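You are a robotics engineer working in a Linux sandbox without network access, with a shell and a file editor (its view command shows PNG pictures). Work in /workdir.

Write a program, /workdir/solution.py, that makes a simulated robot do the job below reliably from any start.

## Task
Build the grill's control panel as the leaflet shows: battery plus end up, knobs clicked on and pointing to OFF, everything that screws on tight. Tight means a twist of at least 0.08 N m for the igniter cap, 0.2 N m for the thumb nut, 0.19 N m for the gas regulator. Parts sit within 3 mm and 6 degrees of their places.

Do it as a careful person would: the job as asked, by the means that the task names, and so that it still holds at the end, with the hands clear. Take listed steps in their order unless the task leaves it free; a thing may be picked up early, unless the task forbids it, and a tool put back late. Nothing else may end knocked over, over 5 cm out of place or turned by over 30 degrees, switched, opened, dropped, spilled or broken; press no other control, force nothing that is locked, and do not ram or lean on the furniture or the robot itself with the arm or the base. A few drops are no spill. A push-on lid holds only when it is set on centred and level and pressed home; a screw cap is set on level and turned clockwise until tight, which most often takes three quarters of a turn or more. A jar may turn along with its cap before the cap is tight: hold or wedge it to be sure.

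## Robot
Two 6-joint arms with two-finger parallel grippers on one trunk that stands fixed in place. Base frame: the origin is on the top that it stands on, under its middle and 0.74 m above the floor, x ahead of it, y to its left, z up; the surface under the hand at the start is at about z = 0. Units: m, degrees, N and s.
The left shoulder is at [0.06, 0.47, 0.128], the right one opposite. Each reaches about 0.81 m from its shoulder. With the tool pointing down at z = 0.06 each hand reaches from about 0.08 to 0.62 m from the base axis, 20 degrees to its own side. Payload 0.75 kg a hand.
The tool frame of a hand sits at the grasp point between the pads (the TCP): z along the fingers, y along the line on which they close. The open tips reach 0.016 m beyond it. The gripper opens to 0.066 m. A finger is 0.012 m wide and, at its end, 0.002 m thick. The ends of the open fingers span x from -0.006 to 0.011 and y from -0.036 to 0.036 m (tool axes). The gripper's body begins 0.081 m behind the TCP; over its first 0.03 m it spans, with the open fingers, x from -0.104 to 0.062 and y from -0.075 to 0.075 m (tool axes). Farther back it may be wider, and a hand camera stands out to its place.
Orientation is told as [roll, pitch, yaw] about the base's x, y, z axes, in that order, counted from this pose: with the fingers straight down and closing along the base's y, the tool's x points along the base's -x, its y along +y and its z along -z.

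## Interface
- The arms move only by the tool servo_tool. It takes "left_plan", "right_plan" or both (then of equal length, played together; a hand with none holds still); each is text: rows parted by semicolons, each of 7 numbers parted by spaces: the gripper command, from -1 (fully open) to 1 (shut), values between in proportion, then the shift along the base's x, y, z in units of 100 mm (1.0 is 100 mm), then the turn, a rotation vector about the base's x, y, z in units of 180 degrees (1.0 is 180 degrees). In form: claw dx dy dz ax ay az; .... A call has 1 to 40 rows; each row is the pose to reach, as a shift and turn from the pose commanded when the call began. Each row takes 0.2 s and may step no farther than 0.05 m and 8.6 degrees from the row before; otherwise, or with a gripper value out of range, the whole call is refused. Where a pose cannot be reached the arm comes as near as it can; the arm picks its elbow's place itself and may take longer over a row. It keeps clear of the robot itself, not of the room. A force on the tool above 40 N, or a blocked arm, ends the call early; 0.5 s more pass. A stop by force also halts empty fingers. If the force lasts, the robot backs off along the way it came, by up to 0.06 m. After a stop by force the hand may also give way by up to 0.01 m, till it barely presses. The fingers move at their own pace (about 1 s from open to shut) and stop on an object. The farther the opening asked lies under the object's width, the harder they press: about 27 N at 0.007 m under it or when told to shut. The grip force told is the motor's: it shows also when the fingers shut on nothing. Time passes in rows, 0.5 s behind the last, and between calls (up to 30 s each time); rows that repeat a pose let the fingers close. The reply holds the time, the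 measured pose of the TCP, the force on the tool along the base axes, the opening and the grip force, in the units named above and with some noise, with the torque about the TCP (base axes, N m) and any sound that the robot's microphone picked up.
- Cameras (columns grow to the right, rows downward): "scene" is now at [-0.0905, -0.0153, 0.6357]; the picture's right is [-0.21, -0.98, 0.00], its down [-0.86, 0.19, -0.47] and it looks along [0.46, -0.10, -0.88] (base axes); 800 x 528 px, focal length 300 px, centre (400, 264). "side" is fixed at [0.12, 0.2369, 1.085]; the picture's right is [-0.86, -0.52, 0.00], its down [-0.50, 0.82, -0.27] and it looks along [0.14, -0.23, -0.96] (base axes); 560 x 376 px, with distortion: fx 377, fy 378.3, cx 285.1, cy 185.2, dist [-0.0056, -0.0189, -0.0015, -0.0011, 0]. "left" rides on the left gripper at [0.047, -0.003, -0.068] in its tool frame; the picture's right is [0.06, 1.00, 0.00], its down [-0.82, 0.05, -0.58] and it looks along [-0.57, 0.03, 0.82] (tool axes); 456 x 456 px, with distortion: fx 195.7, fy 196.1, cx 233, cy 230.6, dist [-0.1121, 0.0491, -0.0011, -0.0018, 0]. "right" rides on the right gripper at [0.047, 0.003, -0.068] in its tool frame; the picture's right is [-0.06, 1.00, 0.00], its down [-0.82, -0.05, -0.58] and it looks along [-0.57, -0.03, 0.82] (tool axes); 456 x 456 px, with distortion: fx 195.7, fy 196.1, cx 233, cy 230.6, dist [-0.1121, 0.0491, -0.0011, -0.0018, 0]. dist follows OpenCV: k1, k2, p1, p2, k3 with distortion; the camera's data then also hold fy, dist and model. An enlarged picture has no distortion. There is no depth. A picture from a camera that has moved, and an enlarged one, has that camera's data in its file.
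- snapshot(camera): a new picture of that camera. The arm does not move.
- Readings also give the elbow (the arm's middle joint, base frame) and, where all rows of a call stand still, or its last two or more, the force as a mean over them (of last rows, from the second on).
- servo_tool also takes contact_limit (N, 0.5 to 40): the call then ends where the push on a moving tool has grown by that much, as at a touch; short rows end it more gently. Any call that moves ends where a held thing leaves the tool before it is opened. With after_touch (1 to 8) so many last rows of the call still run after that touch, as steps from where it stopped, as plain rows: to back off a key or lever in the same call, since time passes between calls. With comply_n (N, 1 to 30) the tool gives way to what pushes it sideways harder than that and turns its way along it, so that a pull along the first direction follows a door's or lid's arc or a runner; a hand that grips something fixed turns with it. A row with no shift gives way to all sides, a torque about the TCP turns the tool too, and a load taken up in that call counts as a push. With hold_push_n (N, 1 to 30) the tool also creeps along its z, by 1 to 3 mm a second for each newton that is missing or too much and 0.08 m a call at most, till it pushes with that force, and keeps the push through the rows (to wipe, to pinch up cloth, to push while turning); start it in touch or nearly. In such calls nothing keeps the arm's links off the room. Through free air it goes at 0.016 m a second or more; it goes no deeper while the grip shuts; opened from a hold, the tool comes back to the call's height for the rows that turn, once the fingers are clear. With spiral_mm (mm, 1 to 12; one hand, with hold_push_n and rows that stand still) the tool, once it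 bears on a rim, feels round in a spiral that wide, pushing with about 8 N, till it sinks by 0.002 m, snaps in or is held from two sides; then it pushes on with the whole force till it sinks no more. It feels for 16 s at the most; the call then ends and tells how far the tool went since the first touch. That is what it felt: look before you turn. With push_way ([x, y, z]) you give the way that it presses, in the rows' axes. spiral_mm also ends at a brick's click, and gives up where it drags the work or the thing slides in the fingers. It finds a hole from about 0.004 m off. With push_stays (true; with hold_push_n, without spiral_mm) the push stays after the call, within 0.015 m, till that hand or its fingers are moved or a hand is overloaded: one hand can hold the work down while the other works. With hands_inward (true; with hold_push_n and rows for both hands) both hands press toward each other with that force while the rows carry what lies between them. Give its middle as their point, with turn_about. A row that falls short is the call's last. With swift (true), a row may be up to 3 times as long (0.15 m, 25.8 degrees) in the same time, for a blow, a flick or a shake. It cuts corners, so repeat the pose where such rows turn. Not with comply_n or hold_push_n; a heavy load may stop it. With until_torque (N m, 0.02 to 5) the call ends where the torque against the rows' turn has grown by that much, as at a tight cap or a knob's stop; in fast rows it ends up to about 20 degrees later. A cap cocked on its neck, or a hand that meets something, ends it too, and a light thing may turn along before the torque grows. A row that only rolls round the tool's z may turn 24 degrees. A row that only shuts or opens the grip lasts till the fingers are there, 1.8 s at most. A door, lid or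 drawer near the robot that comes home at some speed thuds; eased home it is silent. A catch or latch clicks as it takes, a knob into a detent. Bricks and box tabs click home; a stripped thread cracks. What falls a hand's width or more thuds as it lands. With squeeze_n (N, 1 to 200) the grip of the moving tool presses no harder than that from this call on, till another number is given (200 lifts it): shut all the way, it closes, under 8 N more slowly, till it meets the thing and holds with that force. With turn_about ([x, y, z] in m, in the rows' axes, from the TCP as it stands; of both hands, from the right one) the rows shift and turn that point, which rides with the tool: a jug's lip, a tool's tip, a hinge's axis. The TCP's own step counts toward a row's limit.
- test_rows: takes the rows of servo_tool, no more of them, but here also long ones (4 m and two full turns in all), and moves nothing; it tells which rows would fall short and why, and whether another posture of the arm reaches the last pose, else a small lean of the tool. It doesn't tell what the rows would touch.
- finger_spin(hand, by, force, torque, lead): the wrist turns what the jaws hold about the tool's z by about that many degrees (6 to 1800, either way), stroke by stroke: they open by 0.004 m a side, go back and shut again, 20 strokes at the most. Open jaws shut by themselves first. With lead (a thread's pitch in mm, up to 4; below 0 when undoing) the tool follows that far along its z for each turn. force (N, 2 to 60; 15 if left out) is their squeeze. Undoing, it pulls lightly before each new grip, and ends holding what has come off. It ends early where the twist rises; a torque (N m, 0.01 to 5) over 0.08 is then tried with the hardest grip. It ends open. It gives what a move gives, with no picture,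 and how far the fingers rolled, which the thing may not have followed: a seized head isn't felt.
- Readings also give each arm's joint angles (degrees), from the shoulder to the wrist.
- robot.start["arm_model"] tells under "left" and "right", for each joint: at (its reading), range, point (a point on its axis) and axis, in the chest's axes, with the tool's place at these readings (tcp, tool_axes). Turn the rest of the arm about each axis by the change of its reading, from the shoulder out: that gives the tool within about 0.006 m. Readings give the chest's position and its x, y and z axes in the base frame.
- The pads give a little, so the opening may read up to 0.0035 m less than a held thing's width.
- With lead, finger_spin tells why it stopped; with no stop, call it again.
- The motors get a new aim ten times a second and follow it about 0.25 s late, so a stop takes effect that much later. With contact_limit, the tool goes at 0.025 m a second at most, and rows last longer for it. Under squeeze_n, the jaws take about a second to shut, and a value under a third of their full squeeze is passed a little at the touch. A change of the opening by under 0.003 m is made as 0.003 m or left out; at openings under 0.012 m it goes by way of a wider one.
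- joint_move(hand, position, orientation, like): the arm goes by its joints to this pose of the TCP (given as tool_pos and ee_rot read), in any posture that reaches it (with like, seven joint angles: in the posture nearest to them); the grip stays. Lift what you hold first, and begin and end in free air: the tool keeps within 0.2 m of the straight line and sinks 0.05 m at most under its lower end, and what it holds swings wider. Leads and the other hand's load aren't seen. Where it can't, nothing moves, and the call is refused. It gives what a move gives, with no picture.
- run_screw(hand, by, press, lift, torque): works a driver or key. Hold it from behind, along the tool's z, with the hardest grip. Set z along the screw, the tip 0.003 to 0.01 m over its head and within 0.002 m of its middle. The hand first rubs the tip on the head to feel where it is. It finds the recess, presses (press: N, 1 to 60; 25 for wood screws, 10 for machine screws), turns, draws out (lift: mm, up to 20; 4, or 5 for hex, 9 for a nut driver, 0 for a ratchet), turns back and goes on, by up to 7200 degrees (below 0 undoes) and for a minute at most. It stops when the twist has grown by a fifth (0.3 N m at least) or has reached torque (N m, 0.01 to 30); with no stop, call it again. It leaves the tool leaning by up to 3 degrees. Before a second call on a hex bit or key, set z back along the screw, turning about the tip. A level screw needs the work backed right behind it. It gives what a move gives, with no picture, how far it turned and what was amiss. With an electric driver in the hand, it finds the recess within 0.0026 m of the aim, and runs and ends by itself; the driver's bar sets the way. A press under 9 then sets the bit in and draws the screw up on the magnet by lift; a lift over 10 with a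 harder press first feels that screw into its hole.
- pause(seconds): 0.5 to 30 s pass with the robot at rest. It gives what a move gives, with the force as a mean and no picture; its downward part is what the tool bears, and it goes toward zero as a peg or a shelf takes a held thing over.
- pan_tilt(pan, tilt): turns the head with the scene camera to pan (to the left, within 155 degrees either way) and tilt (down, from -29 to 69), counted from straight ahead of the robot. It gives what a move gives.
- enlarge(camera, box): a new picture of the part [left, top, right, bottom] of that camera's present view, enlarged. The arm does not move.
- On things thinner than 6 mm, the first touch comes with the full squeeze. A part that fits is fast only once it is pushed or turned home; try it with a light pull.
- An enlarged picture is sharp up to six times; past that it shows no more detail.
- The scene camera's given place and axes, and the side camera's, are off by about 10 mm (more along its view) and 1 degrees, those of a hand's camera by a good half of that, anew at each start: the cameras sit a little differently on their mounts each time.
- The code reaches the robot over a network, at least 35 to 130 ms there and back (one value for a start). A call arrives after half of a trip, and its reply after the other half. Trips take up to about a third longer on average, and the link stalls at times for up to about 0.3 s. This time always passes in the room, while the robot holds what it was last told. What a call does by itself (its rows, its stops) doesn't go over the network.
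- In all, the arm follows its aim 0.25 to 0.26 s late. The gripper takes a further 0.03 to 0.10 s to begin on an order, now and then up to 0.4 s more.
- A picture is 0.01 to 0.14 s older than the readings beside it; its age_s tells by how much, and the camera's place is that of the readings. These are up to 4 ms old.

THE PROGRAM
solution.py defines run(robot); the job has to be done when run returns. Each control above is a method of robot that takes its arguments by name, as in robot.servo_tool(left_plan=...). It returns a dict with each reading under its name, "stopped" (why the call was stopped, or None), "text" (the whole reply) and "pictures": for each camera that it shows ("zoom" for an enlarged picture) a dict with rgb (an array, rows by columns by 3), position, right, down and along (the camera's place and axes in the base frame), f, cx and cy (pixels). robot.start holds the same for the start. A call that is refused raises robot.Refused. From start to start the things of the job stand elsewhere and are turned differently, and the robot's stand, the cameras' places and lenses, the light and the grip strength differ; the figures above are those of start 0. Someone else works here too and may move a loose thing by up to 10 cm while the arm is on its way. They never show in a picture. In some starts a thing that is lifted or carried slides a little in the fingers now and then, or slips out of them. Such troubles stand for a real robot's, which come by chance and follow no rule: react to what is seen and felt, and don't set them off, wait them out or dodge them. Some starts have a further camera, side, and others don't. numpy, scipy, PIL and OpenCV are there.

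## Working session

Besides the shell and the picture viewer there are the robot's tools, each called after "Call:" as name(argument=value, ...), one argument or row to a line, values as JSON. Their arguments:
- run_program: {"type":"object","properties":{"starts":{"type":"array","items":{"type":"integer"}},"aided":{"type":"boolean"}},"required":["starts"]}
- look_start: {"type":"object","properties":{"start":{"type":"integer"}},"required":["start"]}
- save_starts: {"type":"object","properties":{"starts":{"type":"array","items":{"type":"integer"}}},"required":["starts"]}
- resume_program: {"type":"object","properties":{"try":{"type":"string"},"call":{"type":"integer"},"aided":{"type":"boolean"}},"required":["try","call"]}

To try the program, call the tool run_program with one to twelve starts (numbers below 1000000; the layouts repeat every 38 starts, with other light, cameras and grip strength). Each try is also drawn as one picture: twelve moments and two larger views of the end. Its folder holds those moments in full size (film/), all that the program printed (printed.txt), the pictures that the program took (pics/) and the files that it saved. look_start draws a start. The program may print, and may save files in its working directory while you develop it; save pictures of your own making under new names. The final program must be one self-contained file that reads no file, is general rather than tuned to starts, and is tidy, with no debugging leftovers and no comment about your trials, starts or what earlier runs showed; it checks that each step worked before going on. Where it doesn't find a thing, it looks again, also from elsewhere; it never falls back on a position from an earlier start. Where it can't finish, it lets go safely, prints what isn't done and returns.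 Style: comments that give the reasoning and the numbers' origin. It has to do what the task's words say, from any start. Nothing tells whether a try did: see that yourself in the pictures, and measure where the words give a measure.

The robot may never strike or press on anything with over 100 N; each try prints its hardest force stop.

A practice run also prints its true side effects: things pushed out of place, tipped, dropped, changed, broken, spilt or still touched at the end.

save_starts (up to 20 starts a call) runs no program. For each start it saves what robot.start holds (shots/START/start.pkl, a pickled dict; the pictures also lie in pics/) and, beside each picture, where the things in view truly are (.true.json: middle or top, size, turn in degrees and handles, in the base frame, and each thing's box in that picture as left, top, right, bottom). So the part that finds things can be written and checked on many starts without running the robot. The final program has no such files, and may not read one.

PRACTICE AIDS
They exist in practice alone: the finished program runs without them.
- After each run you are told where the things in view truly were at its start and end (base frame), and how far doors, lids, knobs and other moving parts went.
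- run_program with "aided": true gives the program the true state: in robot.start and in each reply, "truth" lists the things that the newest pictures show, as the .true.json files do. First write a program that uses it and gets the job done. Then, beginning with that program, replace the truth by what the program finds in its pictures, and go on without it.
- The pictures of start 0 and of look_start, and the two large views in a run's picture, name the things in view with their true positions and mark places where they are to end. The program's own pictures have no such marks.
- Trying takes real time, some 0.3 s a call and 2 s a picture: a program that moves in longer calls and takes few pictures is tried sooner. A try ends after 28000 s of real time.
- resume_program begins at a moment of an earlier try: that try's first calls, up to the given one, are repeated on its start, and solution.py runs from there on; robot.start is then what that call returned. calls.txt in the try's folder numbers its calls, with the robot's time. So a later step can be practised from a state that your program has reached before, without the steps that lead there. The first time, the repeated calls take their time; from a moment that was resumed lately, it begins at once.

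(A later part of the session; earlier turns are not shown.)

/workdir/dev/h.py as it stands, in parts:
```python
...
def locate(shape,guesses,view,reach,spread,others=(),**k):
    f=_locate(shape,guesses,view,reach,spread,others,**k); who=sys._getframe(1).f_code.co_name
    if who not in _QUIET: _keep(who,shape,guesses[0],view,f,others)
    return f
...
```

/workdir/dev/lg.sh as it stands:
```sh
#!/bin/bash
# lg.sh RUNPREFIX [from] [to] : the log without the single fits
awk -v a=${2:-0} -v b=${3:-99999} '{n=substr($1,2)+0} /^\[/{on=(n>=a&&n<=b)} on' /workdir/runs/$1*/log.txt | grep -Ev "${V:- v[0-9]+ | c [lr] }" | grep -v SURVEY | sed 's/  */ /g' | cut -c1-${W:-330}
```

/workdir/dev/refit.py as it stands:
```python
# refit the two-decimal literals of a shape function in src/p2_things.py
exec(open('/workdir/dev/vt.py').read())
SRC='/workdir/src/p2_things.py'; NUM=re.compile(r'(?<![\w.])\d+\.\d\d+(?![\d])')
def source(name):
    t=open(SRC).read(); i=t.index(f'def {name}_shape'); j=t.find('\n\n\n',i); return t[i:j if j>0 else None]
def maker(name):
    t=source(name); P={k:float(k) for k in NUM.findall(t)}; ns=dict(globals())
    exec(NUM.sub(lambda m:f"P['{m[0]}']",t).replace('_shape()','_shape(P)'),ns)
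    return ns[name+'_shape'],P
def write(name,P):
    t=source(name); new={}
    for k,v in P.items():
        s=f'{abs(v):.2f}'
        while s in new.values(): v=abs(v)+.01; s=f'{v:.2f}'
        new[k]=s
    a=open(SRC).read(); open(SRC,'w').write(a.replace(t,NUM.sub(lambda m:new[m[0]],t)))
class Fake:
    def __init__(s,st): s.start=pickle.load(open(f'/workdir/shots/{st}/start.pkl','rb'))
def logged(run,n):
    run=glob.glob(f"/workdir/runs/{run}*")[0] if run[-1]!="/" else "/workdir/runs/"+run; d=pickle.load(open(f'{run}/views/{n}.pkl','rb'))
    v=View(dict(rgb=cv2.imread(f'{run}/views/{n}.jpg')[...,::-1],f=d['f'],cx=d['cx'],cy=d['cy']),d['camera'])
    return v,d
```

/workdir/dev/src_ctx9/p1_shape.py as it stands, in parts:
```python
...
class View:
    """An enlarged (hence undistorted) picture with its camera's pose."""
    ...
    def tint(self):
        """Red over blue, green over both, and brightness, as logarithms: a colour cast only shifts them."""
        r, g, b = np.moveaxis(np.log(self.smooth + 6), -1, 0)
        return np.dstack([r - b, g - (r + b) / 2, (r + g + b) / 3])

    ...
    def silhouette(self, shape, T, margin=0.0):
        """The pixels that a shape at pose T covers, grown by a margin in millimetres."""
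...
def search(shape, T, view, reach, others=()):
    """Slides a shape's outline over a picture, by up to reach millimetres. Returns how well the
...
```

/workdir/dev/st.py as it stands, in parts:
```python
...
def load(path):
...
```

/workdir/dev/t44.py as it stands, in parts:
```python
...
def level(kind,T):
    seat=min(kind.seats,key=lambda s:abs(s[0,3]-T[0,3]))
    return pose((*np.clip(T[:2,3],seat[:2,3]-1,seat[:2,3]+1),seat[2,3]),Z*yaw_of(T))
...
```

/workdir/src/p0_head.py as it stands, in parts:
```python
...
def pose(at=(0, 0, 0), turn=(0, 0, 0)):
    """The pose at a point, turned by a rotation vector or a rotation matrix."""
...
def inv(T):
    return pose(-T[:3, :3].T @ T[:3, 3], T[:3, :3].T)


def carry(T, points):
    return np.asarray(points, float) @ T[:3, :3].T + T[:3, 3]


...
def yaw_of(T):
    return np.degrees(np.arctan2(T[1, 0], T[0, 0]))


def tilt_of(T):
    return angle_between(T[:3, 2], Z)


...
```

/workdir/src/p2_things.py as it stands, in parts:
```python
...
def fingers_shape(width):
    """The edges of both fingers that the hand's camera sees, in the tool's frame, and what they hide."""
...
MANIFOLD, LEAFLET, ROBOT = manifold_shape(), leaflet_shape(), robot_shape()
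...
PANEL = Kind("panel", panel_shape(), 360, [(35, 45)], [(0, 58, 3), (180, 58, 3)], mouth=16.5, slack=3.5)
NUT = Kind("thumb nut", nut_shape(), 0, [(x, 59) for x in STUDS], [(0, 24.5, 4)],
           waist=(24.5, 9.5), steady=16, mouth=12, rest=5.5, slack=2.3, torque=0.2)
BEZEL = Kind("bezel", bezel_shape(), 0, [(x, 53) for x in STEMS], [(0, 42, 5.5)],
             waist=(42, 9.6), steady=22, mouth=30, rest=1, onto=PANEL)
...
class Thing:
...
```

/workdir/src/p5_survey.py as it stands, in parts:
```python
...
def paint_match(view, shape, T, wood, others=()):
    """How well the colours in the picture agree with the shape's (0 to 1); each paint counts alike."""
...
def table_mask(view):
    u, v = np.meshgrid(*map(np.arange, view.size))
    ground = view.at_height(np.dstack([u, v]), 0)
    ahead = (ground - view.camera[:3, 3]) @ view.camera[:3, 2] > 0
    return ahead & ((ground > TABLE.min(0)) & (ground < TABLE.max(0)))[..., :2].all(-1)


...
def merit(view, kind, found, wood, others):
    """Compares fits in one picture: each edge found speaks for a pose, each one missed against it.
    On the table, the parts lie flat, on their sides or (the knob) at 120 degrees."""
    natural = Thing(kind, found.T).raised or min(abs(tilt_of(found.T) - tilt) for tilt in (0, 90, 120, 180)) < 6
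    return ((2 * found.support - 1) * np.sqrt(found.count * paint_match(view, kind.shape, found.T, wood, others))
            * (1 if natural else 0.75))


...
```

```bash
cd /workdir; cat runs/044_start80/printed.txt; W=230 dev/lg.sh 044_start80 | head -150
```

```text
Trying again, because the left arm fell short: stopped in row 7 (left hand): the held thing left the tool; the commanded pose is now the measured one.
Trying again, because the left arm fell short: stopped in row 5 (left hand): the force on the tool passed its limit at 40 N (the readings are from after the stop); the commanded pose is now the measured one.
Trying again, because the left arm fell short: stopped in row 3 (left hand): the force on the tool passed its limit at 46 N (the readings are from after the stop); the commanded pose is now the measured one.
Trying again, because the left arm fell short: stopped in row 3 (left hand): the force on the tool passed its limit at 42 N (the readings are from after the stop); the commanded pose is now the measured one.
Trying again, because the left arm fell short: stopped in row 3 (left hand): the force on the tool passed its limit at 46 N (the readings are from after the stop); the commanded pose is now the measured one.
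Trying again, because the left arm fell short: stopped in row 2 (left hand): the force on the tool passed its limit at 40 N (the readings are from after the stop); the commanded pose is now the measured one.
Trying again, because the left arm fell short: stopped in row 5 (left hand): the force on the tool passed its limit at 40 N (the readings are from after the stop); the commanded pose is now the measured one.
Given up, because the left arm fell short: stopped in row 2 (left hand): the force on the tool passed its limit at 40 N (the readings are from after the stop); the commanded pose is now the measured one.
Given up, because the left arm fell short: stopped in row 3 (left hand): the force on the tool passed its limit at 44 N (the readings are from after the stop); the commanded pose is now the measured one.
Not done: valve, valve, igniter, panel.
mounted 1 cpu 33 wall 148
[87] riddles [[394.0, -601.0], [0.0, -607.0], [394.0, -600.0], [465.0, 88.0], [451.0, 278.0], [456.0, 216.0], [460.0, 154.0], [465.0, 88.0], [253.0, 271.0], [451.0, 278.0]] missing []
[87] STATE 0 t None
[89] PICK valve left final True cost 18.28 w 23.5 [436.7 558.6 -1. ] tilt 0.23 q [ 13.6 15.8 108.6 0.2 55.5 -82.5]
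[100] held True [ 1.8 0.1 -1.8 -0. -0.1 -0.5] w 23.2 true-est [-2.8 3.5 0.4] 0
[100] picked w 23.2 F 29.8 hold-nominal [ 1.8 0.1 -1.8 -0. -0.1 -0.5]
[100] ALIGN [-57. -0. 20.] q [-49.4 10.9 111.6 -0.1 57.6 -47.9]
[102] held True [ 1.7 0. -1.8 0. -0.2 -0.3] w 23.2 true-est [2.5 2.5 1. ] 1
[104] aligned [-0.8 -1.8 29.5 0. -0. -0.1] hold-nominal [ 1.7 0. -1.8 0. -0.2 -0.3] TRUE [-55. 7. 81.] foot 50 yaw -1 tilt 1
[105] pocket [-0.4 0.3 -0.2 -0. 0. -0. ]
[105] BOTCH valve 2.92 -1.6
[107] held True [ 1.9 -0. -2. 0.1 -0.2 -0.7] w 23.2 true-est [2.2 1.6 0.4] 0
[109] hover [-0.3 -0.3 0.3 -0.3 -0.1 -0.4] el 110.59 TRUE [-54. 5. 68.] foot 37 yaw -1 tilt 1
[112] lowered -0.66 [ 1.4 1.6 -0.7 -0.1 -0.1 0.4] F [ 0.4 1.9 15.8] TRUE [-56. 7. 51.] foot 20 yaw -1 tilt 0
[112] SUNK valve True
[117] inspected [ 0.9 -0.4 -0.3 -0.1 0. -0.1] misfit 0.14
[117] MOUNTED valve TRUE [-56. 7. 51.] foot 20 yaw -1 tilt 0
[117] STATE 1 t None
[119] PICK valve left final True cost 19.34 w 21.5 [276.6 495. -1.1] tilt 0.09 q [ 7.3 -11.9 144.5 0.1 47.3 -92.7]
[129] held True [-0.2 0.1 -1.2 0.1 0.1 -0.1] w 21.2 true-est [-2.3 3.5 0.3] 0
[129] picked w 21.2 F 30.1 hold-nominal [-0.2 0.1 -1.2 0.1 0.1 -0.1]
[129] ALIGN [ 5. 0. 20.] q [ -55.4 17.9 100.8 -0. 61.4 -144.3]
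[131] held True [-0.2 0.1 -1.3 0.1 0.1 0. ] w 21.2 true-est [-2.4 2.2 0.7] 1
[133] ! servo_tool {} (left hand): the held thing left the tool; the commanded pose i {}
[133] SETBACK the left arm fell short: stopped in row 7 (left hand): the held thing left the tool; the commanded pose is now the measured one TRUE [ 6. 8. 51.] foot 20 yaw 0 tilt 2
[133] RECOVER
[133] SETDOWN [359.9 420. 0. ] tilt 0.2
[135] held True [-15.1 -0.1 -2.7 -1.2 -20.7 6.8] w 6.0 true-est [-0.2 6.5 41.1] 4
[136] ! servo_tool {} (left hand): the force on the tool passed its limit at 40 N (th {}
[136] SETBACK the left arm fell short: stopped in row 5 (left hand): the force on the tool passed its limit at 40 N (the readings are from after the stop); the commanded pose is now the measured one TRUE [-285. 75. 31.] foot 0 yaw
[136] RECOVER
[136] SETDOWN [359.9 420. 0. ] tilt 0.2
[138] held True [-13.9 -0.1 -7.5 -0. -20.9 -0.3] w 6.0 true-est [-3.5 3.9 20.9] 21
[140] ! servo_tool {} (left hand): the force on the tool passed its limit at 46 N (th {}
[140] SETBACK the left arm fell short: stopped in row 3 (left hand): the force on the tool passed its limit at 46 N (the readings are from after the stop); the commanded pose is now the measured one TRUE [-287. 79. 31.] foot 0 yaw
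[140] RECOVER
[140] SETDOWN [359.9 420. 0. ] tilt 0.2
[142] held True [-13.8 -0.1 -7.4 -0. -20.9 -0.3] w 6.0 true-est [-3. 4.5 21.6] 21
[144] ! servo_tool {} (left hand): the force on the tool passed its limit at 42 N (th {}
[144] SETBACK the left arm fell short: stopped in row 3 (left hand): the force on the tool passed its limit at 42 N (the readings are from after the stop); the commanded pose is now the measured one TRUE [-287. 79. 31.] foot 0 yaw
[144] RECOVER
[144] SETDOWN [359.9 420. 0. ] tilt 0.2
[146] held True [-13.9 -0.1 -7.5 -0. -20.9 -0.3] w 6.0 true-est [-1.9 4.7 21.4] 21
[148] ! servo_tool {} (left hand): the force on the tool passed its limit at 46 N (th {}
[148] SETBACK the left arm fell short: stopped in row 3 (left hand): the force on the tool passed its limit at 46 N (the readings are from after the stop); the commanded pose is now the measured one TRUE [-286. 80. 31.] foot 0 yaw
[148] RECOVER
[148] SETDOWN [359.9 420. 0. ] tilt 0.2
[150] held True [-14. -0.1 -7.5 -0. -20.8 -0.3] w 5.8 true-est [-1.9 4.3 22. ] 21
[152] ! servo_tool {} (left hand): the force on the tool passed its limit at 40 N (th {}
[152] SETBACK the left arm fell short: stopped in row 2 (left hand): the force on the tool passed its limit at 40 N (the readings are from after the stop); the commanded pose is now the measured one TRUE [-288. 78. 31.] foot 0 yaw
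[152] RECOVER
[152] SETDOWN [359.9 420. 0. ] tilt 0.2
[154] held True [-13.9 -0.1 -7.5 -0. -20.9 -0.3] w 6.0 true-est [-2.9 4.1 22.2] 19
[155] ! servo_tool {} (left hand): the force on the tool passed its limit at 40 N (th {}
[155] SETBACK the left arm fell short: stopped in row 5 (left hand): the force on the tool passed its limit at 40 N (the readings are from after the stop); the commanded pose is now the measured one TRUE [-287. 79. 31.] foot 0 yaw
[155] RECOVER
[155] SETDOWN [359.9 420. 0. ] tilt 0.2
[157] held True [-14.1 -0.1 -7.6 -0. -20.9 -0.3] w 5.9 true-est [-1.7 3.7 21.7] 20
[159] ! servo_tool {} (left hand): the force on the tool passed its limit at 40 N (th {}
[159] SETBACK the left arm fell short: stopped in row 2 (left hand): the force on the tool passed its limit at 40 N (the readings are from after the stop); the commanded pose is now the measured one TRUE [-285. 79. 31.] foot 0 yaw
[159] SETDOWN [359.9 420. 0. ] tilt 0.2
[161] held True [-14.1 -0.1 -7.5 0. -20.8 -0.3] w 5.8 true-est [-2.4 4.7 22.1] 21
[163] ! servo_tool {} (left hand): the force on the tool passed its limit at 44 N (th {}
[163] SETBACK the left arm fell short: stopped in row 3 (left hand): the force on the tool passed its limit at 44 N (the readings are from after the stop); the commanded pose is now the measured one TRUE [-288. 79. 31.] foot 0 yaw
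[164] ! servo_tool {'contact_limit': 8} (left hand): the force on the tool changed by as much as was as {}
```

```bash
cd /workdir && for s in 78 82 84; do echo == $s; cut -c1-200 runs/044_start$s/printed.txt; done; for s in 78 82 84; do echo == $s; W=210 V=' v[0-9]+ | c [lr] |riddles|held True' dev/lg.sh 044_start$s | awk '/PICK panel/{on=1} on' | head -42; done
```

```text
== 78
Trying again, because the valve does not sit in its place.
Trying again, because the valve does not sit in its place.
Trying again, because the valve does not sit in its place.
Trying again, because the manifold is not where it was.
Trying again, because the fingers did not close on the panel as expected.
Trying again, because the panel is not where it was.
Trying again, because no hand can take the panel.
Trying again, because no hand can take the panel.
Trying again, because no hand can take the panel.
Trying again, because no hand can take the panel.
Given up, because no hand can take the panel.
Not done: panel.
mounted 4 cpu 641 wall 1602
== 82
Trying again, because the valve does not sit in its place.
Trying again, because the igniter does not show in its seat.
Trying again, because the panel does not sit in its place.
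All parts are mounted.
mounted 5 cpu 94 wall 448
== 84
Trying again, because the valve does not sit in its place.
Trying again, because the left arm stopped: stopped in row 5 (left hand): the held thing left the tool; the commanded pose is now the measured one.
Trying again, because the valve does not show in its seat.
Trying again, because the right arm stopped: stopped in row 5 (right hand): the held thing left the tool; the commanded pose is now the measured one.
Trying again, because the panel does not sit in its place.
Trying again, because the right arm fell short: stopped in row 6 (right hand): the held thing left the tool; the commanded pose is now the measured one.
Trying again, because the panel is not where it was.
Trying again, because the manifold is not where it was.
Trying again, because the panel is not where it was.
Trying again, because the panel is not where it was.
Given up, because the panel is not where it was.
Not done: panel.
mounted 4 cpu 220 wall 796
== 78
[614] PICK panel right final True cost 10.92 w 58 [466.9 -78.2 -0.4] tilt 0.37 q [ 43.6 50.2 50.5 0.3 79.6 134.3]
[627] picked w 57.8 F 29.2 hold-nominal [-0.3 0.1 -0.4 -0.1 -0.1 -0.2]
[627] ALIGN [35. -0. 45.] q [ 53.4 20.4 94.1 0.1 65.5 144.6]
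[631] aligned [ 1.8 -1.2 39.1 0.6 -0.5 -0. ] hold-nominal [-0.1 0.1 -0.3 0. -0.1 -0.2] TRUE [37. 0.6 90. ] foot 82 yaw 0 tilt 1
[631] BOTCH panel -2.8 3.23
[638] hover [ 0.6 -0.2 0.2 -0.1 -0. 0.1] el 91.38 TRUE [32.9 3.6 70. ] foot 62 yaw 0 tilt 1
[639] lowered 16.15 [ 1.9 0.6 16.1 0.5 -0.4 0.2] F [-2.4 -3.3 18.7] TRUE [31.9 4.6 67. ] foot 60 yaw 0 tilt 1
[640] SUNK panel False
[644] SETBACK the manifold is not where it was TRUE [32.9 8.6 60. ] foot 32 yaw -1 tilt 43
[644] RECOVER
[698] PICK panel right final True cost 9.55 w 58 [ 323. -116.4 60.9] tilt 0.66 q [ 52.9 19.7 91.9 0.5 68. 143.8]
[711] SETBACK the fingers did not close on the panel as expected TRUE [32.8 11.6 59. ] foot 30 yaw 0 tilt 49
[711] RECOVER
[764] PICK panel right final True cost 11.7 w 58 [ 329.4 -110.3 50. ] tilt 9.03 q [ 55.5 18.1 97.1 -5.2 57. -29.2]
[767] SETBACK the panel is not where it was TRUE [32.8 11.6 59. ] foot 30 yaw 0 tilt 49
[767] RECOVER
[862] EXAMINE panel [351.7 -72.4 7. ]
[866] examined [337.4 -94.2 7.4] 0.06 TRUE [32.8 11.6 59. ] foot 30 yaw 0 tilt 49
[866] EXAMINE panel [337.4 -94.2 7.4]
[867] ! test_rows {} {'right hand would fall short': 'row 21, 22, 23, 24, 25, 26, 27, 28, 29, 30 (row 21: the arm would meet the other arm; short by 0.033 m and 6.0 degrees; no clear posture reaches the l'}
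[871] examined [336.9 -69.1 7.6] 0.71 TRUE [32.8 11.6 59. ] foot 30 yaw 0 tilt 49
[871] SETBACK no hand can take the panel TRUE [32.8 11.6 59. ] foot 30 yaw 0 tilt 49
[871] RECOVER
[1024] SEEK panel
[1065] EXAMINE panel [ 555.3 -176.3 6.8]
[1065] examined [ 555.3 -176.3 6.8] 0.22 TRUE [32.8 11.6 59. ] foot 30 yaw 0 tilt 49
[1065] EXAMINE panel [ 555.3 -176.3 6.8]
[1065] examined [ 555.3 -176.3 6.8] 0.22 TRUE [32.8 11.6 59. ] foot 30 yaw 0 tilt 49
[1065] SETBACK no hand can take the panel TRUE [32.8 11.6 59. ] foot 30 yaw 0 tilt 49
[1065] RECOVER
[1217] SEEK panel
[1256] EXAMINE panel [ 559.3 -173.6 7. ]
[1256] examined [ 559.3 -173.6 7. ] 0.02 TRUE [32.8 11.6 59. ] foot 30 yaw 0 tilt 49
[1256] EXAMINE panel [ 559.3 -173.6 7. ]
[1256] examined [ 559.3 -173.6 7. ] 0.02 TRUE [32.8 11.6 59. ] foot 30 yaw 0 tilt 49
[1256] SETBACK no hand can take the panel TRUE [32.8 11.6 59. ] foot 30 yaw 0 tilt 49
[1256] RECOVER
[1412] SEEK panel
[1453] EXAMINE panel [ 552.7 -161.4 6.8]
[1453] examined [ 552.7 -161.4 6.8] 0.49 TRUE [32.8 11.6 59. ] foot 30 yaw 0 tilt 49
[1453] EXAMINE panel [ 552.7 -161.4 6.8]
[1453] examined [ 552.7 -161.4 6.8] 0.49 TRUE [32.8 11.6 59. ] foot 30 yaw 0 tilt 49
== 82
[426] PICK panel right final True cost 24.6 w 58 [443.4 -2.4 0.1] tilt 0.54 q [ 47.6 56.5 38.8 8.3 79.2 119.9]
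[440] picked w 57.9 F 33.2 hold-nominal [ 1.1 -0.2 -2.8 -0.1 0.6 0.3]
[440] ALIGN [35. 0. 45.] q [ 63.9 37.7 65.8 -4.1 85. -25.4]
[444] aligned [-0.6 0.1 41.4 0.8 -0.1 0.1] hold-nominal [ 1.1 -0.3 -2.9 -0.1 0.6 0.3] TRUE [35. -1. 93.] foot 83 yaw 0 tilt 1
[444] BOTCH panel 2.22 -2.76
[452] hover [ 0.2 -0. 1.2 0.1 -0.1 0.1] el 63.85 TRUE [36. -3. 72.] foot 64 yaw 0 tilt 0
[453] lowered 15.78 [ 0.9 0.3 15.8 0.2 -0.3 0.1] F [-1.8 -2.9 10.6] TRUE [36. -3. 68.] foot 60 yaw 0 tilt 0
[454] SUNK panel False
[459] inspected [ 0.1 4.4 10.1 34.8 1.6 -0.1] misfit 34.82
[459] SETBACK the panel does not sit in its place TRUE [36. -1. 66.] foot 43 yaw 0 tilt 36
[459] RECOVER
[491] EXAMINE panel [293.8 -39. 61.6]
[495] examined [294.2 -40.8 63.6] 29.85 TRUE [36. -1. 66.] foot 43 yaw 0 tilt 36
[498] PICK panel right final True cost 36.01 w 58 [297.7 -40.8 57.5] tilt 29.85 q [ 71.9 19. 100.2 -35. 46.1 1. ]
[511] picked w 57.9 F 32.9 hold-nominal [ 0.8 -0.2 1.2 -0.1 0.4 -0.1]
[511] ALIGN [35. 0. 45.] q [ 59.9 24.8 87.2 5.9 59.1 -32.2]
[515] aligned [ 0.8 0.1 34.4 0.1 -0.4 -0. ] hold-nominal [ 1. -0.2 1.1 -0.1 0.6 -0.1] TRUE [33. 1. 86.] foot 78 yaw 0 tilt 1
[519] hover [-0.2 0.2 -0.1 -0.3 0.3 -0. ] el 83.86 TRUE [33. 0. 71.] foot 63 yaw 0 tilt 1
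[520] lowered 14.98 [ 0.1 0.1 15. 0.3 -0.1 -0.2] F [-0.5 -2.3 14.7] TRUE [33. 0. 67.] foot 60 yaw 0 tilt 1
[529] hover [ 0.2 -0.5 0.4 -0.2 0.1 -0.1] el 84.71 TRUE [35. 0. 72.] foot 64 yaw 0 tilt 1
[532] lowered 0.09 [ 0.7 -0.1 0.1 0.3 -0.3 -0.1] F [-1.8 -5.8 6.2] TRUE [34. 0. 52.] foot 45 yaw 0 tilt 1
[532] SUNK panel True
[537] inspected [-0.4 -0.2 0. 0. -0. -0.6] misfit 0.59
[537] MOUNTED panel TRUE [34. 1. 52.] foot 45 yaw 0 tilt 0
[537] STATE 5 t None
== 84
[478] PICK panel right final True cost 8.55 w 58 [462.6 -97.1 0.1] tilt 0.23 q [ 42.5 45.6 59.1 0.2 75.3 131.6]
[489] picked w 57.7 F 32.8 hold-nominal [ 0.8 0.2 -1.8 -0.1 0.2 0.4]
[489] ALIGN [35. 0. 45.] q [ 51.4 24.5 87.7 0. 67.9 143.5]
[490] ! servo_tool {} (right hand): the held thing left the tool; the commanded pose {}
[490] SETBACK the right arm stopped: stopped in row 5 (right hand): the held thing left the tool; the commanded pose is now the measured one TRUE [ 15.9 117.6 7. ] foot 0 yaw 3 tilt 0
[490] RECOVER
[521] PICK panel right final True cost 8.57 w 58 [463.8 -96.8 0.1] tilt 0.21 q [ 42.4 45.8 58.6 0.2 75.5 131.3]
[534] picked w 57.7 F 32.8 hold-nominal [-0.5 0.2 3. -0.1 -0.1 -0.3]
[534] ALIGN [35. 0. 45.] q [ 51.4 24.2 87.3 0.1 68.4 144.1]
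[538] aligned [ 1.7 -0.7 40.4 0.8 -0.4 0. ] hold-nominal [-0.3 0.2 2.9 0. -0.1 -0.3] TRUE [36. 1.3 91. ] foot 83 yaw 0 tilt 0
[538] BOTCH panel 2.35 -2.65
[544] hover [-0.4 0.1 1.3 0.1 0.1 0.2] el 86.38 TRUE [37.1 -2.7 71. ] foot 64 yaw 0 tilt 1
[545] lowered 16.58 [ 4.2 0.6 16.6 0.5 -1.2 1.7] F [ 1. -0.5 16.3] TRUE [36. 1.3 67. ] foot 60 yaw 2 tilt 0
[546] SUNK panel False
[551] inspected [ 0.3 -0.1 6.8 -3.8 0.6 1.6] misfit 4.15
[551] SETBACK the panel does not sit in its place TRUE [36. 1.3 67. ] foot 47 yaw 2 tilt 24
[551] RECOVER
[577] PICK panel right final True cost 8.88 w 58 [ 345. -110.3 52.4] tilt 3.96 q [ 49.7 25.1 85. 3.6 71.8 139.6]
[587] picked w 58.8 F 32.9 hold-nominal [ 0.6 -0.6 -0.5 -0. -0.3 0.1]
[587] ALIGN [35. 0. 45.] q [ 51.2 24.3 87.9 0.2 67.6 143.6]
[591] aligned [ 1.7 -0.2 42.5 0.8 -0.7 -0.4] hold-nominal [ 0.3 -0.6 -0.5 -0.1 -0.3 0. ] TRUE [30.9 3.1 95. ] foot 80 yaw -1 tilt 15
[594] hover [ 0.2 -0.4 0.1 -0.2 0.2 -0. ] el 85.64 TRUE [32. 1.1 73. ] foot 56 yaw 0 tilt 16
[595] lowered 14.51 [ 2.9 0.7 14.5 0.7 -0.8 0.5] F [ 0.9 -0.4 13. ] TRUE [30.9 3.1 67. ] foot 52 yaw 0 tilt 15
[603] hover [ 0.7 -0.6 0.6 -0.1 -0.3 -0. ] el 86.66 TRUE [33. 1.2 73. ] foot 57 yaw 0 tilt 16
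[605] lowered 11.92 [ 2.4 2.3 11.9 1.1 -0.9 -0.3] F [ 0.5 -0.3 9.8] TRUE [29.9 3. 67. ] foot 51 yaw 0 tilt 18
[613] hover [ 0.3 0.3 1.7 0.4 -0.2 -0.2] el 86.15 TRUE [25.9 1.9 78. ] foot 58 yaw 0 tilt 27
[615] lowered 9.57 [ 4.1 0.9 9.6 0.7 -0.8 0.7] F [ 1. -1.2 12.6] TRUE [24.8 5.9 67. ] foot 46 yaw 1 tilt 27
[617] ! servo_tool {} (right hand): the held thing left the tool; the commanded pose {}
[617] SETBACK the right arm fell short: stopped in row 6 (right hand): the held thing left the tool; the commanded pose is now the measured one TRUE [26.7 9.9 62. ] foot 32 yaw 0 tilt 58
[617] RECOVER
[617] SETDOWN [ 540.1 -421. 6.8] tilt 8.5
[619] held False [-3.4 -2.5 -2.3 0.1 -1.8 0.1] w 11.8 true-est [ 0.6 0.2 20.2] 109
[623] ! servo_tool {} {'right hand out of reach, approached as far as the arm can': "row 1 (row 1: the arm can't take that pose from this posture; short by 0.0 m and 4.0 degrees)"}
[625] SETBACK the panel is not where it was TRUE [332.8 211.7 7. ] foot 0 yaw 107 tilt 180
[625] RECOVER
[659] SEEK panel
[659] EXAMINE panel [ 547.2 -406.5 29.9]
[663] examined [ 550.9 -414.2 12.4] 5.43 TRUE [332.8 211.7 7. ] foot 0 yaw 107 tilt 180
[665] PICK panel right final True cost 8.75 w 58 [ 551.5 -414.5 5.5] tilt 5.43 q [ 7.9 31.9 83.3 -3.8 60.6 -4.7]
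[668] replan [ 534.7 -418.9 -1.9] tilt 3.94 TRUE [332.8 211.7 7. ] foot 0 yaw 107 tilt 180
[670] PICK panel right final True cost 9.23 w 58 [ 534.7 -418.9 -1.9] tilt 3.94 q [ 7.7 31. 86.4 -3.9 60.7 -4.8]
[684] picked w 58.2 F 32.5 hold-nominal [ 3.7 -0.3 4.8 -0. 0.3 0.3]
```

```bash
cd /workdir && python3 - <<'E'
import glob,re
for f in sorted(glob.glob('runs/0[34]*/log.txt')):
    L=open(f).read().splitlines(); kind=None; last=None
    for i,l in enumerate(L):
        m=re.match(r'\[\d+\] PICK (.*?) (left|right)',l)
        if m: kind=m[1]; ph='pick'
        if ' ALIGN' in l: ph='align'
        if ' aligned' in l: ph='seat'
        if 'SETDOWN' in l: ph='setdown'
        if '! servo_tool' in l and 'held thing left' in l:
            c=[x for x in L[i:i+2] if ' c ' in x]
            sb=[x for x in L[i:i+4] if 'SETBACK' in x]
            at=re.search(r'at \[(.*?)\]',c[0])[1].split() if c else ''
            w=re.search(r' w ([\d.]+)',c[0])[1] if c else ''
            print(f[5:16],kind,ph,at,'w',w,sb[0][sb[0].find('TRUE'):][:70] if sb else '')
E
```

```text
034_start4/ valve align ['291.3', '476.2', '150.6'] w 0.0 e
034_start6/ battery align ['120.9', '0.5', '179.2'] w 0.0 e
034_start8/ valve align ['381.1', '190.5', '150.2'] w 0.0 e
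035_start14 valve pick ['246.6', '334.', '146.5'] w 0.0 e
036_start9/ bezel seat ['356.5', '128.', '77.8'] w 18.2 TRUE [-51.9   6.9  83. ] foot 60 yaw 89 tilt 97
036_start9/ bezel seat ['338.9', '124.8', '75.2'] w 12.9 TRUE [-50.2  -9.1  90. ] foot 61 yaw -88 tilt 96
037_start11 bezel align ['220.4', '-96.1', '124.9'] w 0.0 TRUE [278. -72.   7.] foot 0 yaw 2 tilt 180
037_start4/ valve align ['292.5', '72.', '78.7'] w 5.9 TRUE [68.  6. 51.] foot 20 yaw 0 tilt 0
037_start4/ thumb nut pick ['77.9', '-220.3', '31.3'] w 0.0 TRUE [ 360. -219.    8.] foot 0 yaw -67 tilt 0
040_start12 thumb nut align ['303.9', '36.', '138.9'] w 0.0 TRUE [ -11.4 -108.4    8. ] foot 0 yaw 127 tilt 180
040_start14 thumb nut align ['539.8', '-391.9', '137.3'] w 0.0 TRUE [470. 218.  10.] foot -7 yaw -164 tilt 42
041_start18 valve align ['241.3', '365.4', '145.7'] w 0.0 TRUE [-229.4  -83.2   31. ] foot 0 yaw 43 tilt 0
041_start19 valve align ['414.4', '143.3', '151.8'] w 0.0 TRUE [-138.2   84.4   12. ] foot 0 yaw 144 tilt 90
043_start40 valve align ['250.2', '-40.7', '141.2'] w 0.0 TRUE [-37.6 -78.7  31. ] foot 0 yaw -92 tilt 0
044_start80 valve align ['295.7', '135.1', '92.1'] w 5.9 TRUE [ 6.  8. 51.] foot 20 yaw 0 tilt 2
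044_start84 valve align ['539.1', '393.', '149.9'] w 0.0 TRUE [-465.8   99.8   12. ] foot 0 yaw 118 tilt 90
044_start84 panel align ['456.4', '-96.2', '129.2'] w 0.0 TRUE [ 15.9 117.6   7. ] foot 0 yaw 3 tilt 0
044_start84 panel seat ['347.4', '-103.1', '83.5'] w 23.8 TRUE [26.7  9.9 62. ] foot 32 yaw 0 tilt 58
```

```bash
cd /workdir && cat dev/st.py dev/t61.py dev/ed.py | head -70; grep -n " sight sup" runs/044_start78/log.txt | tail -12 | cut -c1-140; grep -n " sight sup" runs/044_start84/log.txt | tail -12 | cut -c1-140; grep -n " sight sup" runs/044_start82/log.txt | tail -5 | cut -c1-140
```

```text
# load a saved state offline
exec(open('/workdir/dev/refit.py').read())
KINDS={k.name:k for k in LEAFLET_ORDER+[STAND]}
def load(path):
    d=pickle.load(open('/workdir/runs/'+path,'rb'))
    class R: start=d['start']
    j=Job(R); b=j.bench
    b.manifold,b.leaflet=d['manifold'],d['leaflet']; b.loose=[Thing(KINDS[n],T) for n,T in d['loose']]; b.mounted=[Thing(KINDS[n],T) for n,T in d['mounted']]
    for t in b.mounted: b.work=Shape().add(b.work,pose()).add(t.kind.shape,t.T)
    for a,v in zip(b.arms,d['arms']): a.__dict__.update(v)
    b.head.told,b.head.mount=d['head']
    return j
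exec(open('/workdir/dev/st.py').read())
import json
def pic(run,n):
    p=json.load(open(f'/workdir/runs/{run}/pics/{n:03d}_zoom.json')); p['rgb']=cv2.imread(f'/workdir/runs/{run}/pics/{n:03d}_zoom.png')[...,::-1]
    return View(p,campose(p))
if __name__=='__main__':
    ims=[];lab=[]
    for n in (278,285,296,428,434,442,448,454):
        v=pic('042_start40',n); ims.append(cv2.convertScaleAbs(v.rgb[...,::-1],alpha=1.5)); lab.append(n)
    mont(ims,4,labels=lab)
def sub(path,a,b,n=1):
    path='/workdir/src/'+path if '/' not in path else path
    s=open(path).read(); assert s.count(a)>=1,(path,a); open(path,'w').write(s.replace(a,b,n))
def between(path,a,b,new):
    path='/workdir/src/'+path if '/' not in path else path
    s=open(path).read(); i=s.index(a); j=s.index(b,i) if b else len(s); open(path,'w').write(s[:i]+new+s[j:])
479:[568]    v154 sight sup 0.85 161 moved [-0.7 -0.4 -0.5 -0.2  0.4 -1.6]
482:[571]    v155 sight sup 0.87 150 moved [ 0.1 -1.  -1.4 -0.3 -0.1  0.1]
500:[583]    v160 sight sup 0.84 465 moved [ 0.2  0.4 -0.3  0.  -0.  -0.1]
506:[589]    v161 sight sup 0.87 471 moved [-0.5 -1.1 -1.1  0.  -0.1  0.2]
509:[592]    v162 sight sup 0.78 457 moved [ 0.8 -0.1  0.4 -0.  -0.1  0.1]
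559:[617]    v182 sight sup 1.0 468 moved [ 2.4  1.8  3.7  0.4 -0.4 -0.2]
562:[620]    v183 sight sup 0.98 464 moved [-1.2 -0.7 -1.9 -0.1 -0.2  0.1]
606:[701]    v190 sight sup 0.69 450 moved [  1.3  -1.  -10.9  -2.9  -6.9   0.3]
610:[705]    v191 sight sup 0.56 396 moved [-0.2  7.1 -1.8  6.4 -0.2 -1.7]
626:[767]    v193 sight sup 0.47 420 moved [ -0.7 -24.7   0.5   0.7   4.8   1.4]
637:[866]    v195 sight sup 0.89 172 moved [-14.3 -21.8   0.5  -0.1  -0.   -0.3]
643:[871]    v196 sight sup 1.0 190 moved [-0.6 25.1  0.2 -0.1  0.7  0.7]
691:[663]    v208 sight sup 0.74 636 moved [  3.8  -7.1 -17.5   5.1  -0.6  -0.6]
696:[668]    v209 sight sup 0.79 436 moved [-16.8  -4.4  -7.4  -0.4   2.2  -0.1]
701:[673]    v210 sight sup 0.87 475 moved [ 6.8 -0.1 -4.3 -0.3  1.  -0. ]
704:[676]    v211 sight sup 0.82 451 moved [-2.8 -0.5  1.2 -0.3  0.3 -0.1]
767:[746]    v223 sight sup 0.68 494 moved [ -8.1 -25.6   7.6  -3.9   0.6   1.7]
772:[751]    v224 sight sup 0.71 458 moved [ 1.5 -0.5  7.8  0.9 -4.2 -1. ]
775:[754]    v225 sight sup 0.44 417 moved [ 3.5  6.6 -2.8  5.3 -1.3  0.6]
788:[795]    v227 sight sup 0.72 484 moved [ 2.7  1.4  4.   0.8  4.1 -0.8]
793:[800]    v228 sight sup 0.49 409 moved [ 4.3 29.1 -6.7 -3.4 -3.9 -0.4]
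806:[841]    v230 sight sup 0.49 436 moved [  6.9 -22.   -9.3   2.5  -4.8   1.6]
811:[845]    v231 sight sup 0.62 578 moved [-8.9 15.   8.7  5.3 -3.3 -0.3]
816:[850]    v232 sight sup 0.42 437 moved [ 9.9 24.9 -9.7 -4.7  7.8  0.4]
451:[429]    v151 sight sup 0.99 473 moved [-1.5 -0.5  1.6 -0.   0.4  0.1]
454:[432]    v152 sight sup 0.98 467 moved [ 0.4 -0.1  0.6  0.1  0.3 -0. ]
512:[495]    v171 sight sup 0.97 580 moved [-0.  -2.   1.7 -1.5  5.  -0.4]
518:[501]    v172 sight sup 0.97 418 moved [-0.2 -0.3  2.5 -0.2 -5.5 -0. ]
521:[504]    v173 sight sup 0.97 423 moved [-0.1 -0.2  0.1 -0.2 -2.5 -0.1]
```

```bash
cd /workdir && cat dev/refit.py | head -20; cat dev/sv.py; cat > dev/t62.py <<'E'
exec(open('/workdir/dev/st.py').read())
import glob,re,sys
def logged(run,n):
    d=pickle.load(open(f'/workdir/runs/{run}/views/{n}.pkl','rb'))
    v=View(dict(rgb=cv2.imread(f'/workdir/runs/{run}/views/{n}.jpg')[...,::-1],f=d['f'],cx=d['cx'],cy=d['cy']),d['camera'])
    return v,d
if __name__=='__main__':
  for run in sorted(glob.glob('/workdir/runs/04[0-4]*')):
    run=run.split('/')[-1]
    if not os.path.exists(f'/workdir/runs/{run}/log.txt'): continue
    j=load(run+'/state0.pkl'); out=[]
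    for l in open(f'/workdir/runs/{run}/log.txt'):
        m=re.search(r' v(\d+) sight sup',l)
        if m:
            v,d=logged(run,int(m[1]))
            if d['kind']=='panel':
                o=[(fingers_shape(round(d['width'])),d['tool'],1.5)]
                cov=v.silhouette(PANEL.shape,d['T'],5)|v.silhouette(o[0][0],d['tool'],5)|v.silhouette(MANIFOLD,j.bench.manifold,5)|~table_mask(v)
                wood=np.median(v.tint[~cov if (~cov).mean()>.02 else cov],axis=0)
                out.append(f"{m[1]}:{d['sup']:.2f}/{paint_match(v,PANEL.shape,d['T'],wood,o):.2f}")
    print(run,*out)
E
python3 dev/t62.py
```

```text
# refit the two-decimal literals of a shape function in src/p2_things.py
exec(open('/workdir/dev/vt.py').read())
SRC='/workdir/src/p2_things.py'; NUM=re.compile(r'(?<![\w.])\d+\.\d\d+(?![\d])')
def source(name):
    t=open(SRC).read(); i=t.index(f'def {name}_shape'); j=t.find('\n\n\n',i); return t[i:j if j>0 else None]
def maker(name):
    t=source(name); P={k:float(k) for k in NUM.findall(t)}; ns=dict(globals())
    exec(NUM.sub(lambda m:f"P['{m[0]}']",t).replace('_shape()','_shape(P)'),ns)
    return ns[name+'_shape'],P
def write(name,P):
    t=source(name); new={}
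    for k,v in P.items():
        s=f'{abs(v):.2f}'
        while s in new.values(): v=abs(v)+.01; s=f'{v:.2f}'
        new[k]=s
    a=open(SRC).read(); open(SRC,'w').write(a.replace(t,NUM.sub(lambda m:new[m[0]],t)))
class Fake:
    def __init__(s,st): s.start=pickle.load(open(f'/workdir/shots/{st}/start.pkl','rb'))
def logged(run,n):
    run=glob.glob(f"/workdir/runs/{run}*")[0] if run[-1]!="/" else "/workdir/runs/"+run; d=pickle.load(open(f'{run}/views/{n}.pkl','rb'))
# sv.py RUN cols n1 n2 ... : overlay pictures of logged fits
import sys,pickle,glob,cv2,numpy as np
sys.path.insert(0,'/workdir/dev')
from mont import mont
run=glob.glob(f'/workdir/runs/{sys.argv[1]}*')[0]; ims=[]; lab=[]
for n in sys.argv[3:]:
    raw=n.endswith('r'); n=n.rstrip('r')
    im=cv2.imread(f'{run}/views/{n}.jpg'); d=pickle.load(open(f'{run}/views/{n}.pkl','rb'))
    if not raw:
        for a,ok in zip(d['px'],d['ok']): cv2.circle(im,(int(a[0]*16),int(a[1]*16)),9,(0,255,0) if ok else (255,0,255),-1,cv2.LINE_AA,4)
    ims.append(im); lab.append(f"{n} {d['who']} {d['sup']:.2f}")
mont(ims,int(sys.argv[2]),labels=lab)Traceback (most recent call last):
  File "/workdir/dev/t62.py", line 10, in <module>
    if not os.path.exists(f'/workdir/runs/{run}/log.txt'): continue
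           ^^
NameError: name 'os' is not defined. Did you forget to import 'os'?
```

```bash
cd /workdir && sed -i 's/^import glob,re,sys/import glob,re,sys,os/' dev/t62.py && python3 dev/t62.py
```

```text
040_start10 64:0.99/1.00 65:0.94/1.00
040_start11 64:1.00/1.00 65:0.97/1.00
040_start12 71:0.95/0.96 72:0.97/0.81
040_start13 71:0.99/1.00 72:0.99/0.95
040_start14 92:1.00/1.00 93:0.99/1.00 98:1.00/1.00 100:1.00/1.00 101:0.97/1.00
040_start15 71:0.95/1.00 72:0.96/1.00
041_start0 77:1.00/1.00 78:0.99/1.00 81:1.00/1.00 82:1.00/1.00 83:0.99/1.00
041_start1 77:0.99/1.00 78:0.97/0.99
041_start16 61:0.99/1.00 62:0.96/1.00
041_start17 66:0.99/1.00 67:0.96/1.00
041_start18 76:0.99/1.00 77:0.96/0.96
041_start19 72:0.98/1.00 73:0.94/0.94
041_start3 62:0.99/1.00 63:0.98/0.94
041_start5 58:0.95/1.00 59:0.95/1.00 62:0.95/1.00 64:0.98/1.00 65:0.97/1.00
041_start7 57:0.99/1.00 58:0.94/1.00
043_start40
044_start78 182:1.00/1.00 183:0.98/1.00 190:0.69/0.38 191:0.56/0.76 193:0.47/0.41 195:0.89/0.47 196:1.00/0.19
044_start80
044_start82 151:0.99/1.00 152:0.98/1.00 171:0.97/1.00 172:0.97/1.00 173:0.97/1.00
044_start84 169:0.99/1.00 170:0.98/1.00 173:0.99/1.00 174:0.99/0.97 191:0.85/1.00 192:0.80/1.00 206:0.43/0.32 208:0.74/0.50 209:0.79/0.47 210:0.87/0.46 211:0.82/0.44 223:0.68/0.44 224:0.71/0.46 225:0.44/0.52 227:0.72/0.62 228:0.49/0.59 230:0.49/0.76 231:0.62/0.66 232:0.42/0.61
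```

```bash
cd /workdir && cat > dev/t63.py <<'E'
exec(open('/workdir/dev/t62.py').read().split("if __name__")[0])
import time
for run,ns in (('044_start78',(190,191,193)),('044_start84',(191,192,223,227)),('044_start82',(171,172))):
    j=load(run+'/state4.pkl'); b=j.bench
    for n in ns:
        v,d=logged(run,n); t0=time.time()
        o=[(fingers_shape(round(d['width'])),d['tool'],1.5),(b.work,b.manifold,1)]
        cov=v.silhouette(PANEL.shape,d['T'],5)|v.silhouette(o[0][0],d['tool'],5)|v.silhouette(MANIFOLD,b.manifold,5)|~table_mask(v)
        wood=np.median(v.tint[~cov if (~cov).mean()>.02 else cov],axis=0)
        th=Thing(PANEL,d['guess']); level=pose(th.middle,Z*yaw_of(th.T))
        fs=[locate(PANEL.shape,[level@pose(turn=X*r)@pose(Z*-7)],v,20,(8,8,6,6,6,4),o) for r in range(-60,61,12)]
        fs.sort(key=lambda f:-merit(v,PANEL,f,wood,o))
        print(run,n,round(time.time()-t0,1),[(round(f.support,2),round(paint_match(v,PANEL.shape,f.T,wood,o),2),carry(inv(b.manifold)@f.T,Z*7).round(),round(tilt_of(f.T))) for f in fs[:3]])
E
python3 dev/t63.py
```

```text
044_start78 190 0.3 [(0.97, 1.0, array([33.,  9., 60.]), 44), (0.96, 1.0, array([33.,  9., 60.]), 44), (0.77, 0.85, array([31.,  8., 68.]), 45)]
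044_start78 191 0.3 [(0.95, 1.0, array([33.,  9., 60.]), 44), (0.95, 1.0, array([33.,  9., 60.]), 44), (0.68, 0.66, array([ 2.,  3., 47.]), 3)]
044_start78 193 0.3 [(0.97, 1.0, array([33., 12., 60.]), 50), (0.73, 0.44, array([49.,  5., 58.]), 29), (0.71, 0.46, array([57.,  3., 54.]), 12)]
044_start84 191 0.3 [(0.95, 1.0, array([38.,  1., 65.]), 21), (0.94, 1.0, array([38.,  1., 66.]), 23), (0.86, 1.0, array([37.,  1., 67.]), 23)]
044_start84 192 0.3 [(0.91, 1.0, array([38.,  1., 67.]), 23), (0.9, 1.0, array([38.,  1., 67.]), 23), (0.76, 1.0, array([43., -2., 62.]), 20)]
044_start84 223 0.3 [(0.67, 0.44, array([59., -1., 54.]), 3), (0.61, 0.43, array([ 55., -10.,  47.]), 36), (0.59, 0.46, array([57.,  2., 56.]), 3)]
044_start84 227 0.3 [(0.7, 0.52, array([39.,  5., 72.]), 55), (0.68, 0.54, array([69.,  0., 78.]), 42), (0.67, 0.26, array([64.,  8., 51.]), 13)]
044_start82 171 0.3 [(0.95, 1.0, array([37.,  4., 64.]), 30), (0.95, 1.0, array([37.,  4., 63.]), 28), (0.95, 1.0, array([37.,  4., 64.]), 30)]
044_start82 172 0.3 [(0.97, 1.0, array([37.,  3., 66.]), 36), (0.97, 1.0, array([37.,  3., 66.]), 35), (0.96, 1.0, array([37.,  3., 66.]), 35)]
```

```bash
cd /workdir && cat > dev/t64.py <<'E'
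exec(open('/workdir/dev/t62.py').read().split("if __name__")[0])
import collections
R=collections.defaultdict(list)
for run in sorted(glob.glob('/workdir/runs/04[0-4]*')):
    run=run.split('/')[-1]
    if not os.path.exists(f'/workdir/runs/{run}/log.txt'): continue
    j=load(run+'/state0.pkl')
    for l in open(f'/workdir/runs/{run}/log.txt'):
        m=re.search(r' v(\d+) sight sup',l)
        if m:
            v,d=logged(run,int(m[1])); k=KINDS[d['kind']]
            if d['sup']<0.55 or (k is BEZEL or k is NUT) and 0: continue
            o=[(fingers_shape(round(d['width'])),d['tool'],1.5)]
            cov=v.silhouette(k.shape,d['T'],5)|v.silhouette(o[0][0],d['tool'],5)|v.silhouette(MANIFOLD,j.bench.manifold,5)|~table_mask(v)
            wood=np.median(v.tint[~cov if (~cov).mean()>.02 else cov],axis=0)
            R[k.name].append((paint_match(v,k.shape,d['T'],wood,o),d['sup'],run[2:]+':'+m[1],Thing(k,d['T']).raised))
for k,r in R.items():
    r.sort(); print(k,len(r),'paint pct',np.percentile([x[0] for x in r],[1,5,25,50]).round(2).tolist(),[f"{x[0]:.2f}/{x[1]:.2f} {x[2]}{'R'*int(x[3])}" for x in r[:5]])
E
python3 dev/t64.py
```

```text
valve 187 paint pct [0.71, 0.94, 0.98, 0.99] ['0.49/0.79 4_start78:28R', '0.60/0.77 4_start84:80', '0.73/0.72 1_start19:36', '0.88/0.95 4_start78:132R', '0.89/0.73 4_start78:77R']
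igniter 70 paint pct [0.69, 0.92, 0.98, 0.99] ['0.63/0.87 1_start19:57', '0.71/0.83 1_start19:58', '0.91/0.86 1_start17:52', '0.92/0.84 1_start1:63', '0.93/0.81 0_start12:56']
panel 64 paint pct [0.31, 0.44, 0.96, 1.0] ['0.19/1.00 4_start78:196', '0.38/0.69 4_start78:190R', '0.44/0.68 4_start84:223R', '0.44/0.82 4_start84:211', '0.46/0.87 4_start84:210']
thumb nut 141 paint pct [0.98, 0.99, 1.0, 1.0] ['0.92/0.68 1_start17:80', '0.97/0.56 0_start12:106', '0.98/0.89 1_start17:78', '0.98/0.56 0_start14:116', '0.99/0.65 0_start12:133']
bezel 99 paint pct [0.97, 1.0, 1.0, 1.0] ['0.96/0.93 1_start16:152R', '0.97/0.99 1_start16:150R', '1.00/0.56 0_start11:172', '1.00/0.81 1_start19:130', '1.00/0.81 1_start17:146']
knob 117 paint pct [0.92, 0.94, 0.94, 0.95] ['0.87/0.81 1_start5:181', '0.91/0.84 0_start14:253', '0.94/0.86 1_start5:209', '0.94/0.87 0_start10:192', '0.94/0.88 0_start15:205']
battery 31 paint pct [0.9, 0.95, 0.97, 1.0] ['0.88/0.85 1_start19:222', '0.95/0.93 1_start0:228', '0.95/0.79 1_start5:223', '0.96/0.93 0_start13:246', '0.96/0.81 1_start19:223']
igniter cap 70 paint pct [0.83, 0.86, 0.9, 0.93] ['0.82/0.69 0_start12:291', '0.83/0.69 1_start1:250', '0.83/0.70 0_start15:270', '0.85/0.57 0_start12:293', '0.87/0.89 0_start15:269']
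regulator 66 paint pct [0.77, 0.79, 0.89, 0.91] ['0.76/0.85 1_start19:264', '0.77/0.91 1_start19:263', '0.79/0.64 0_start15:290', '0.79/0.96 0_start15:289', '0.80/0.58 1_start19:266']
```

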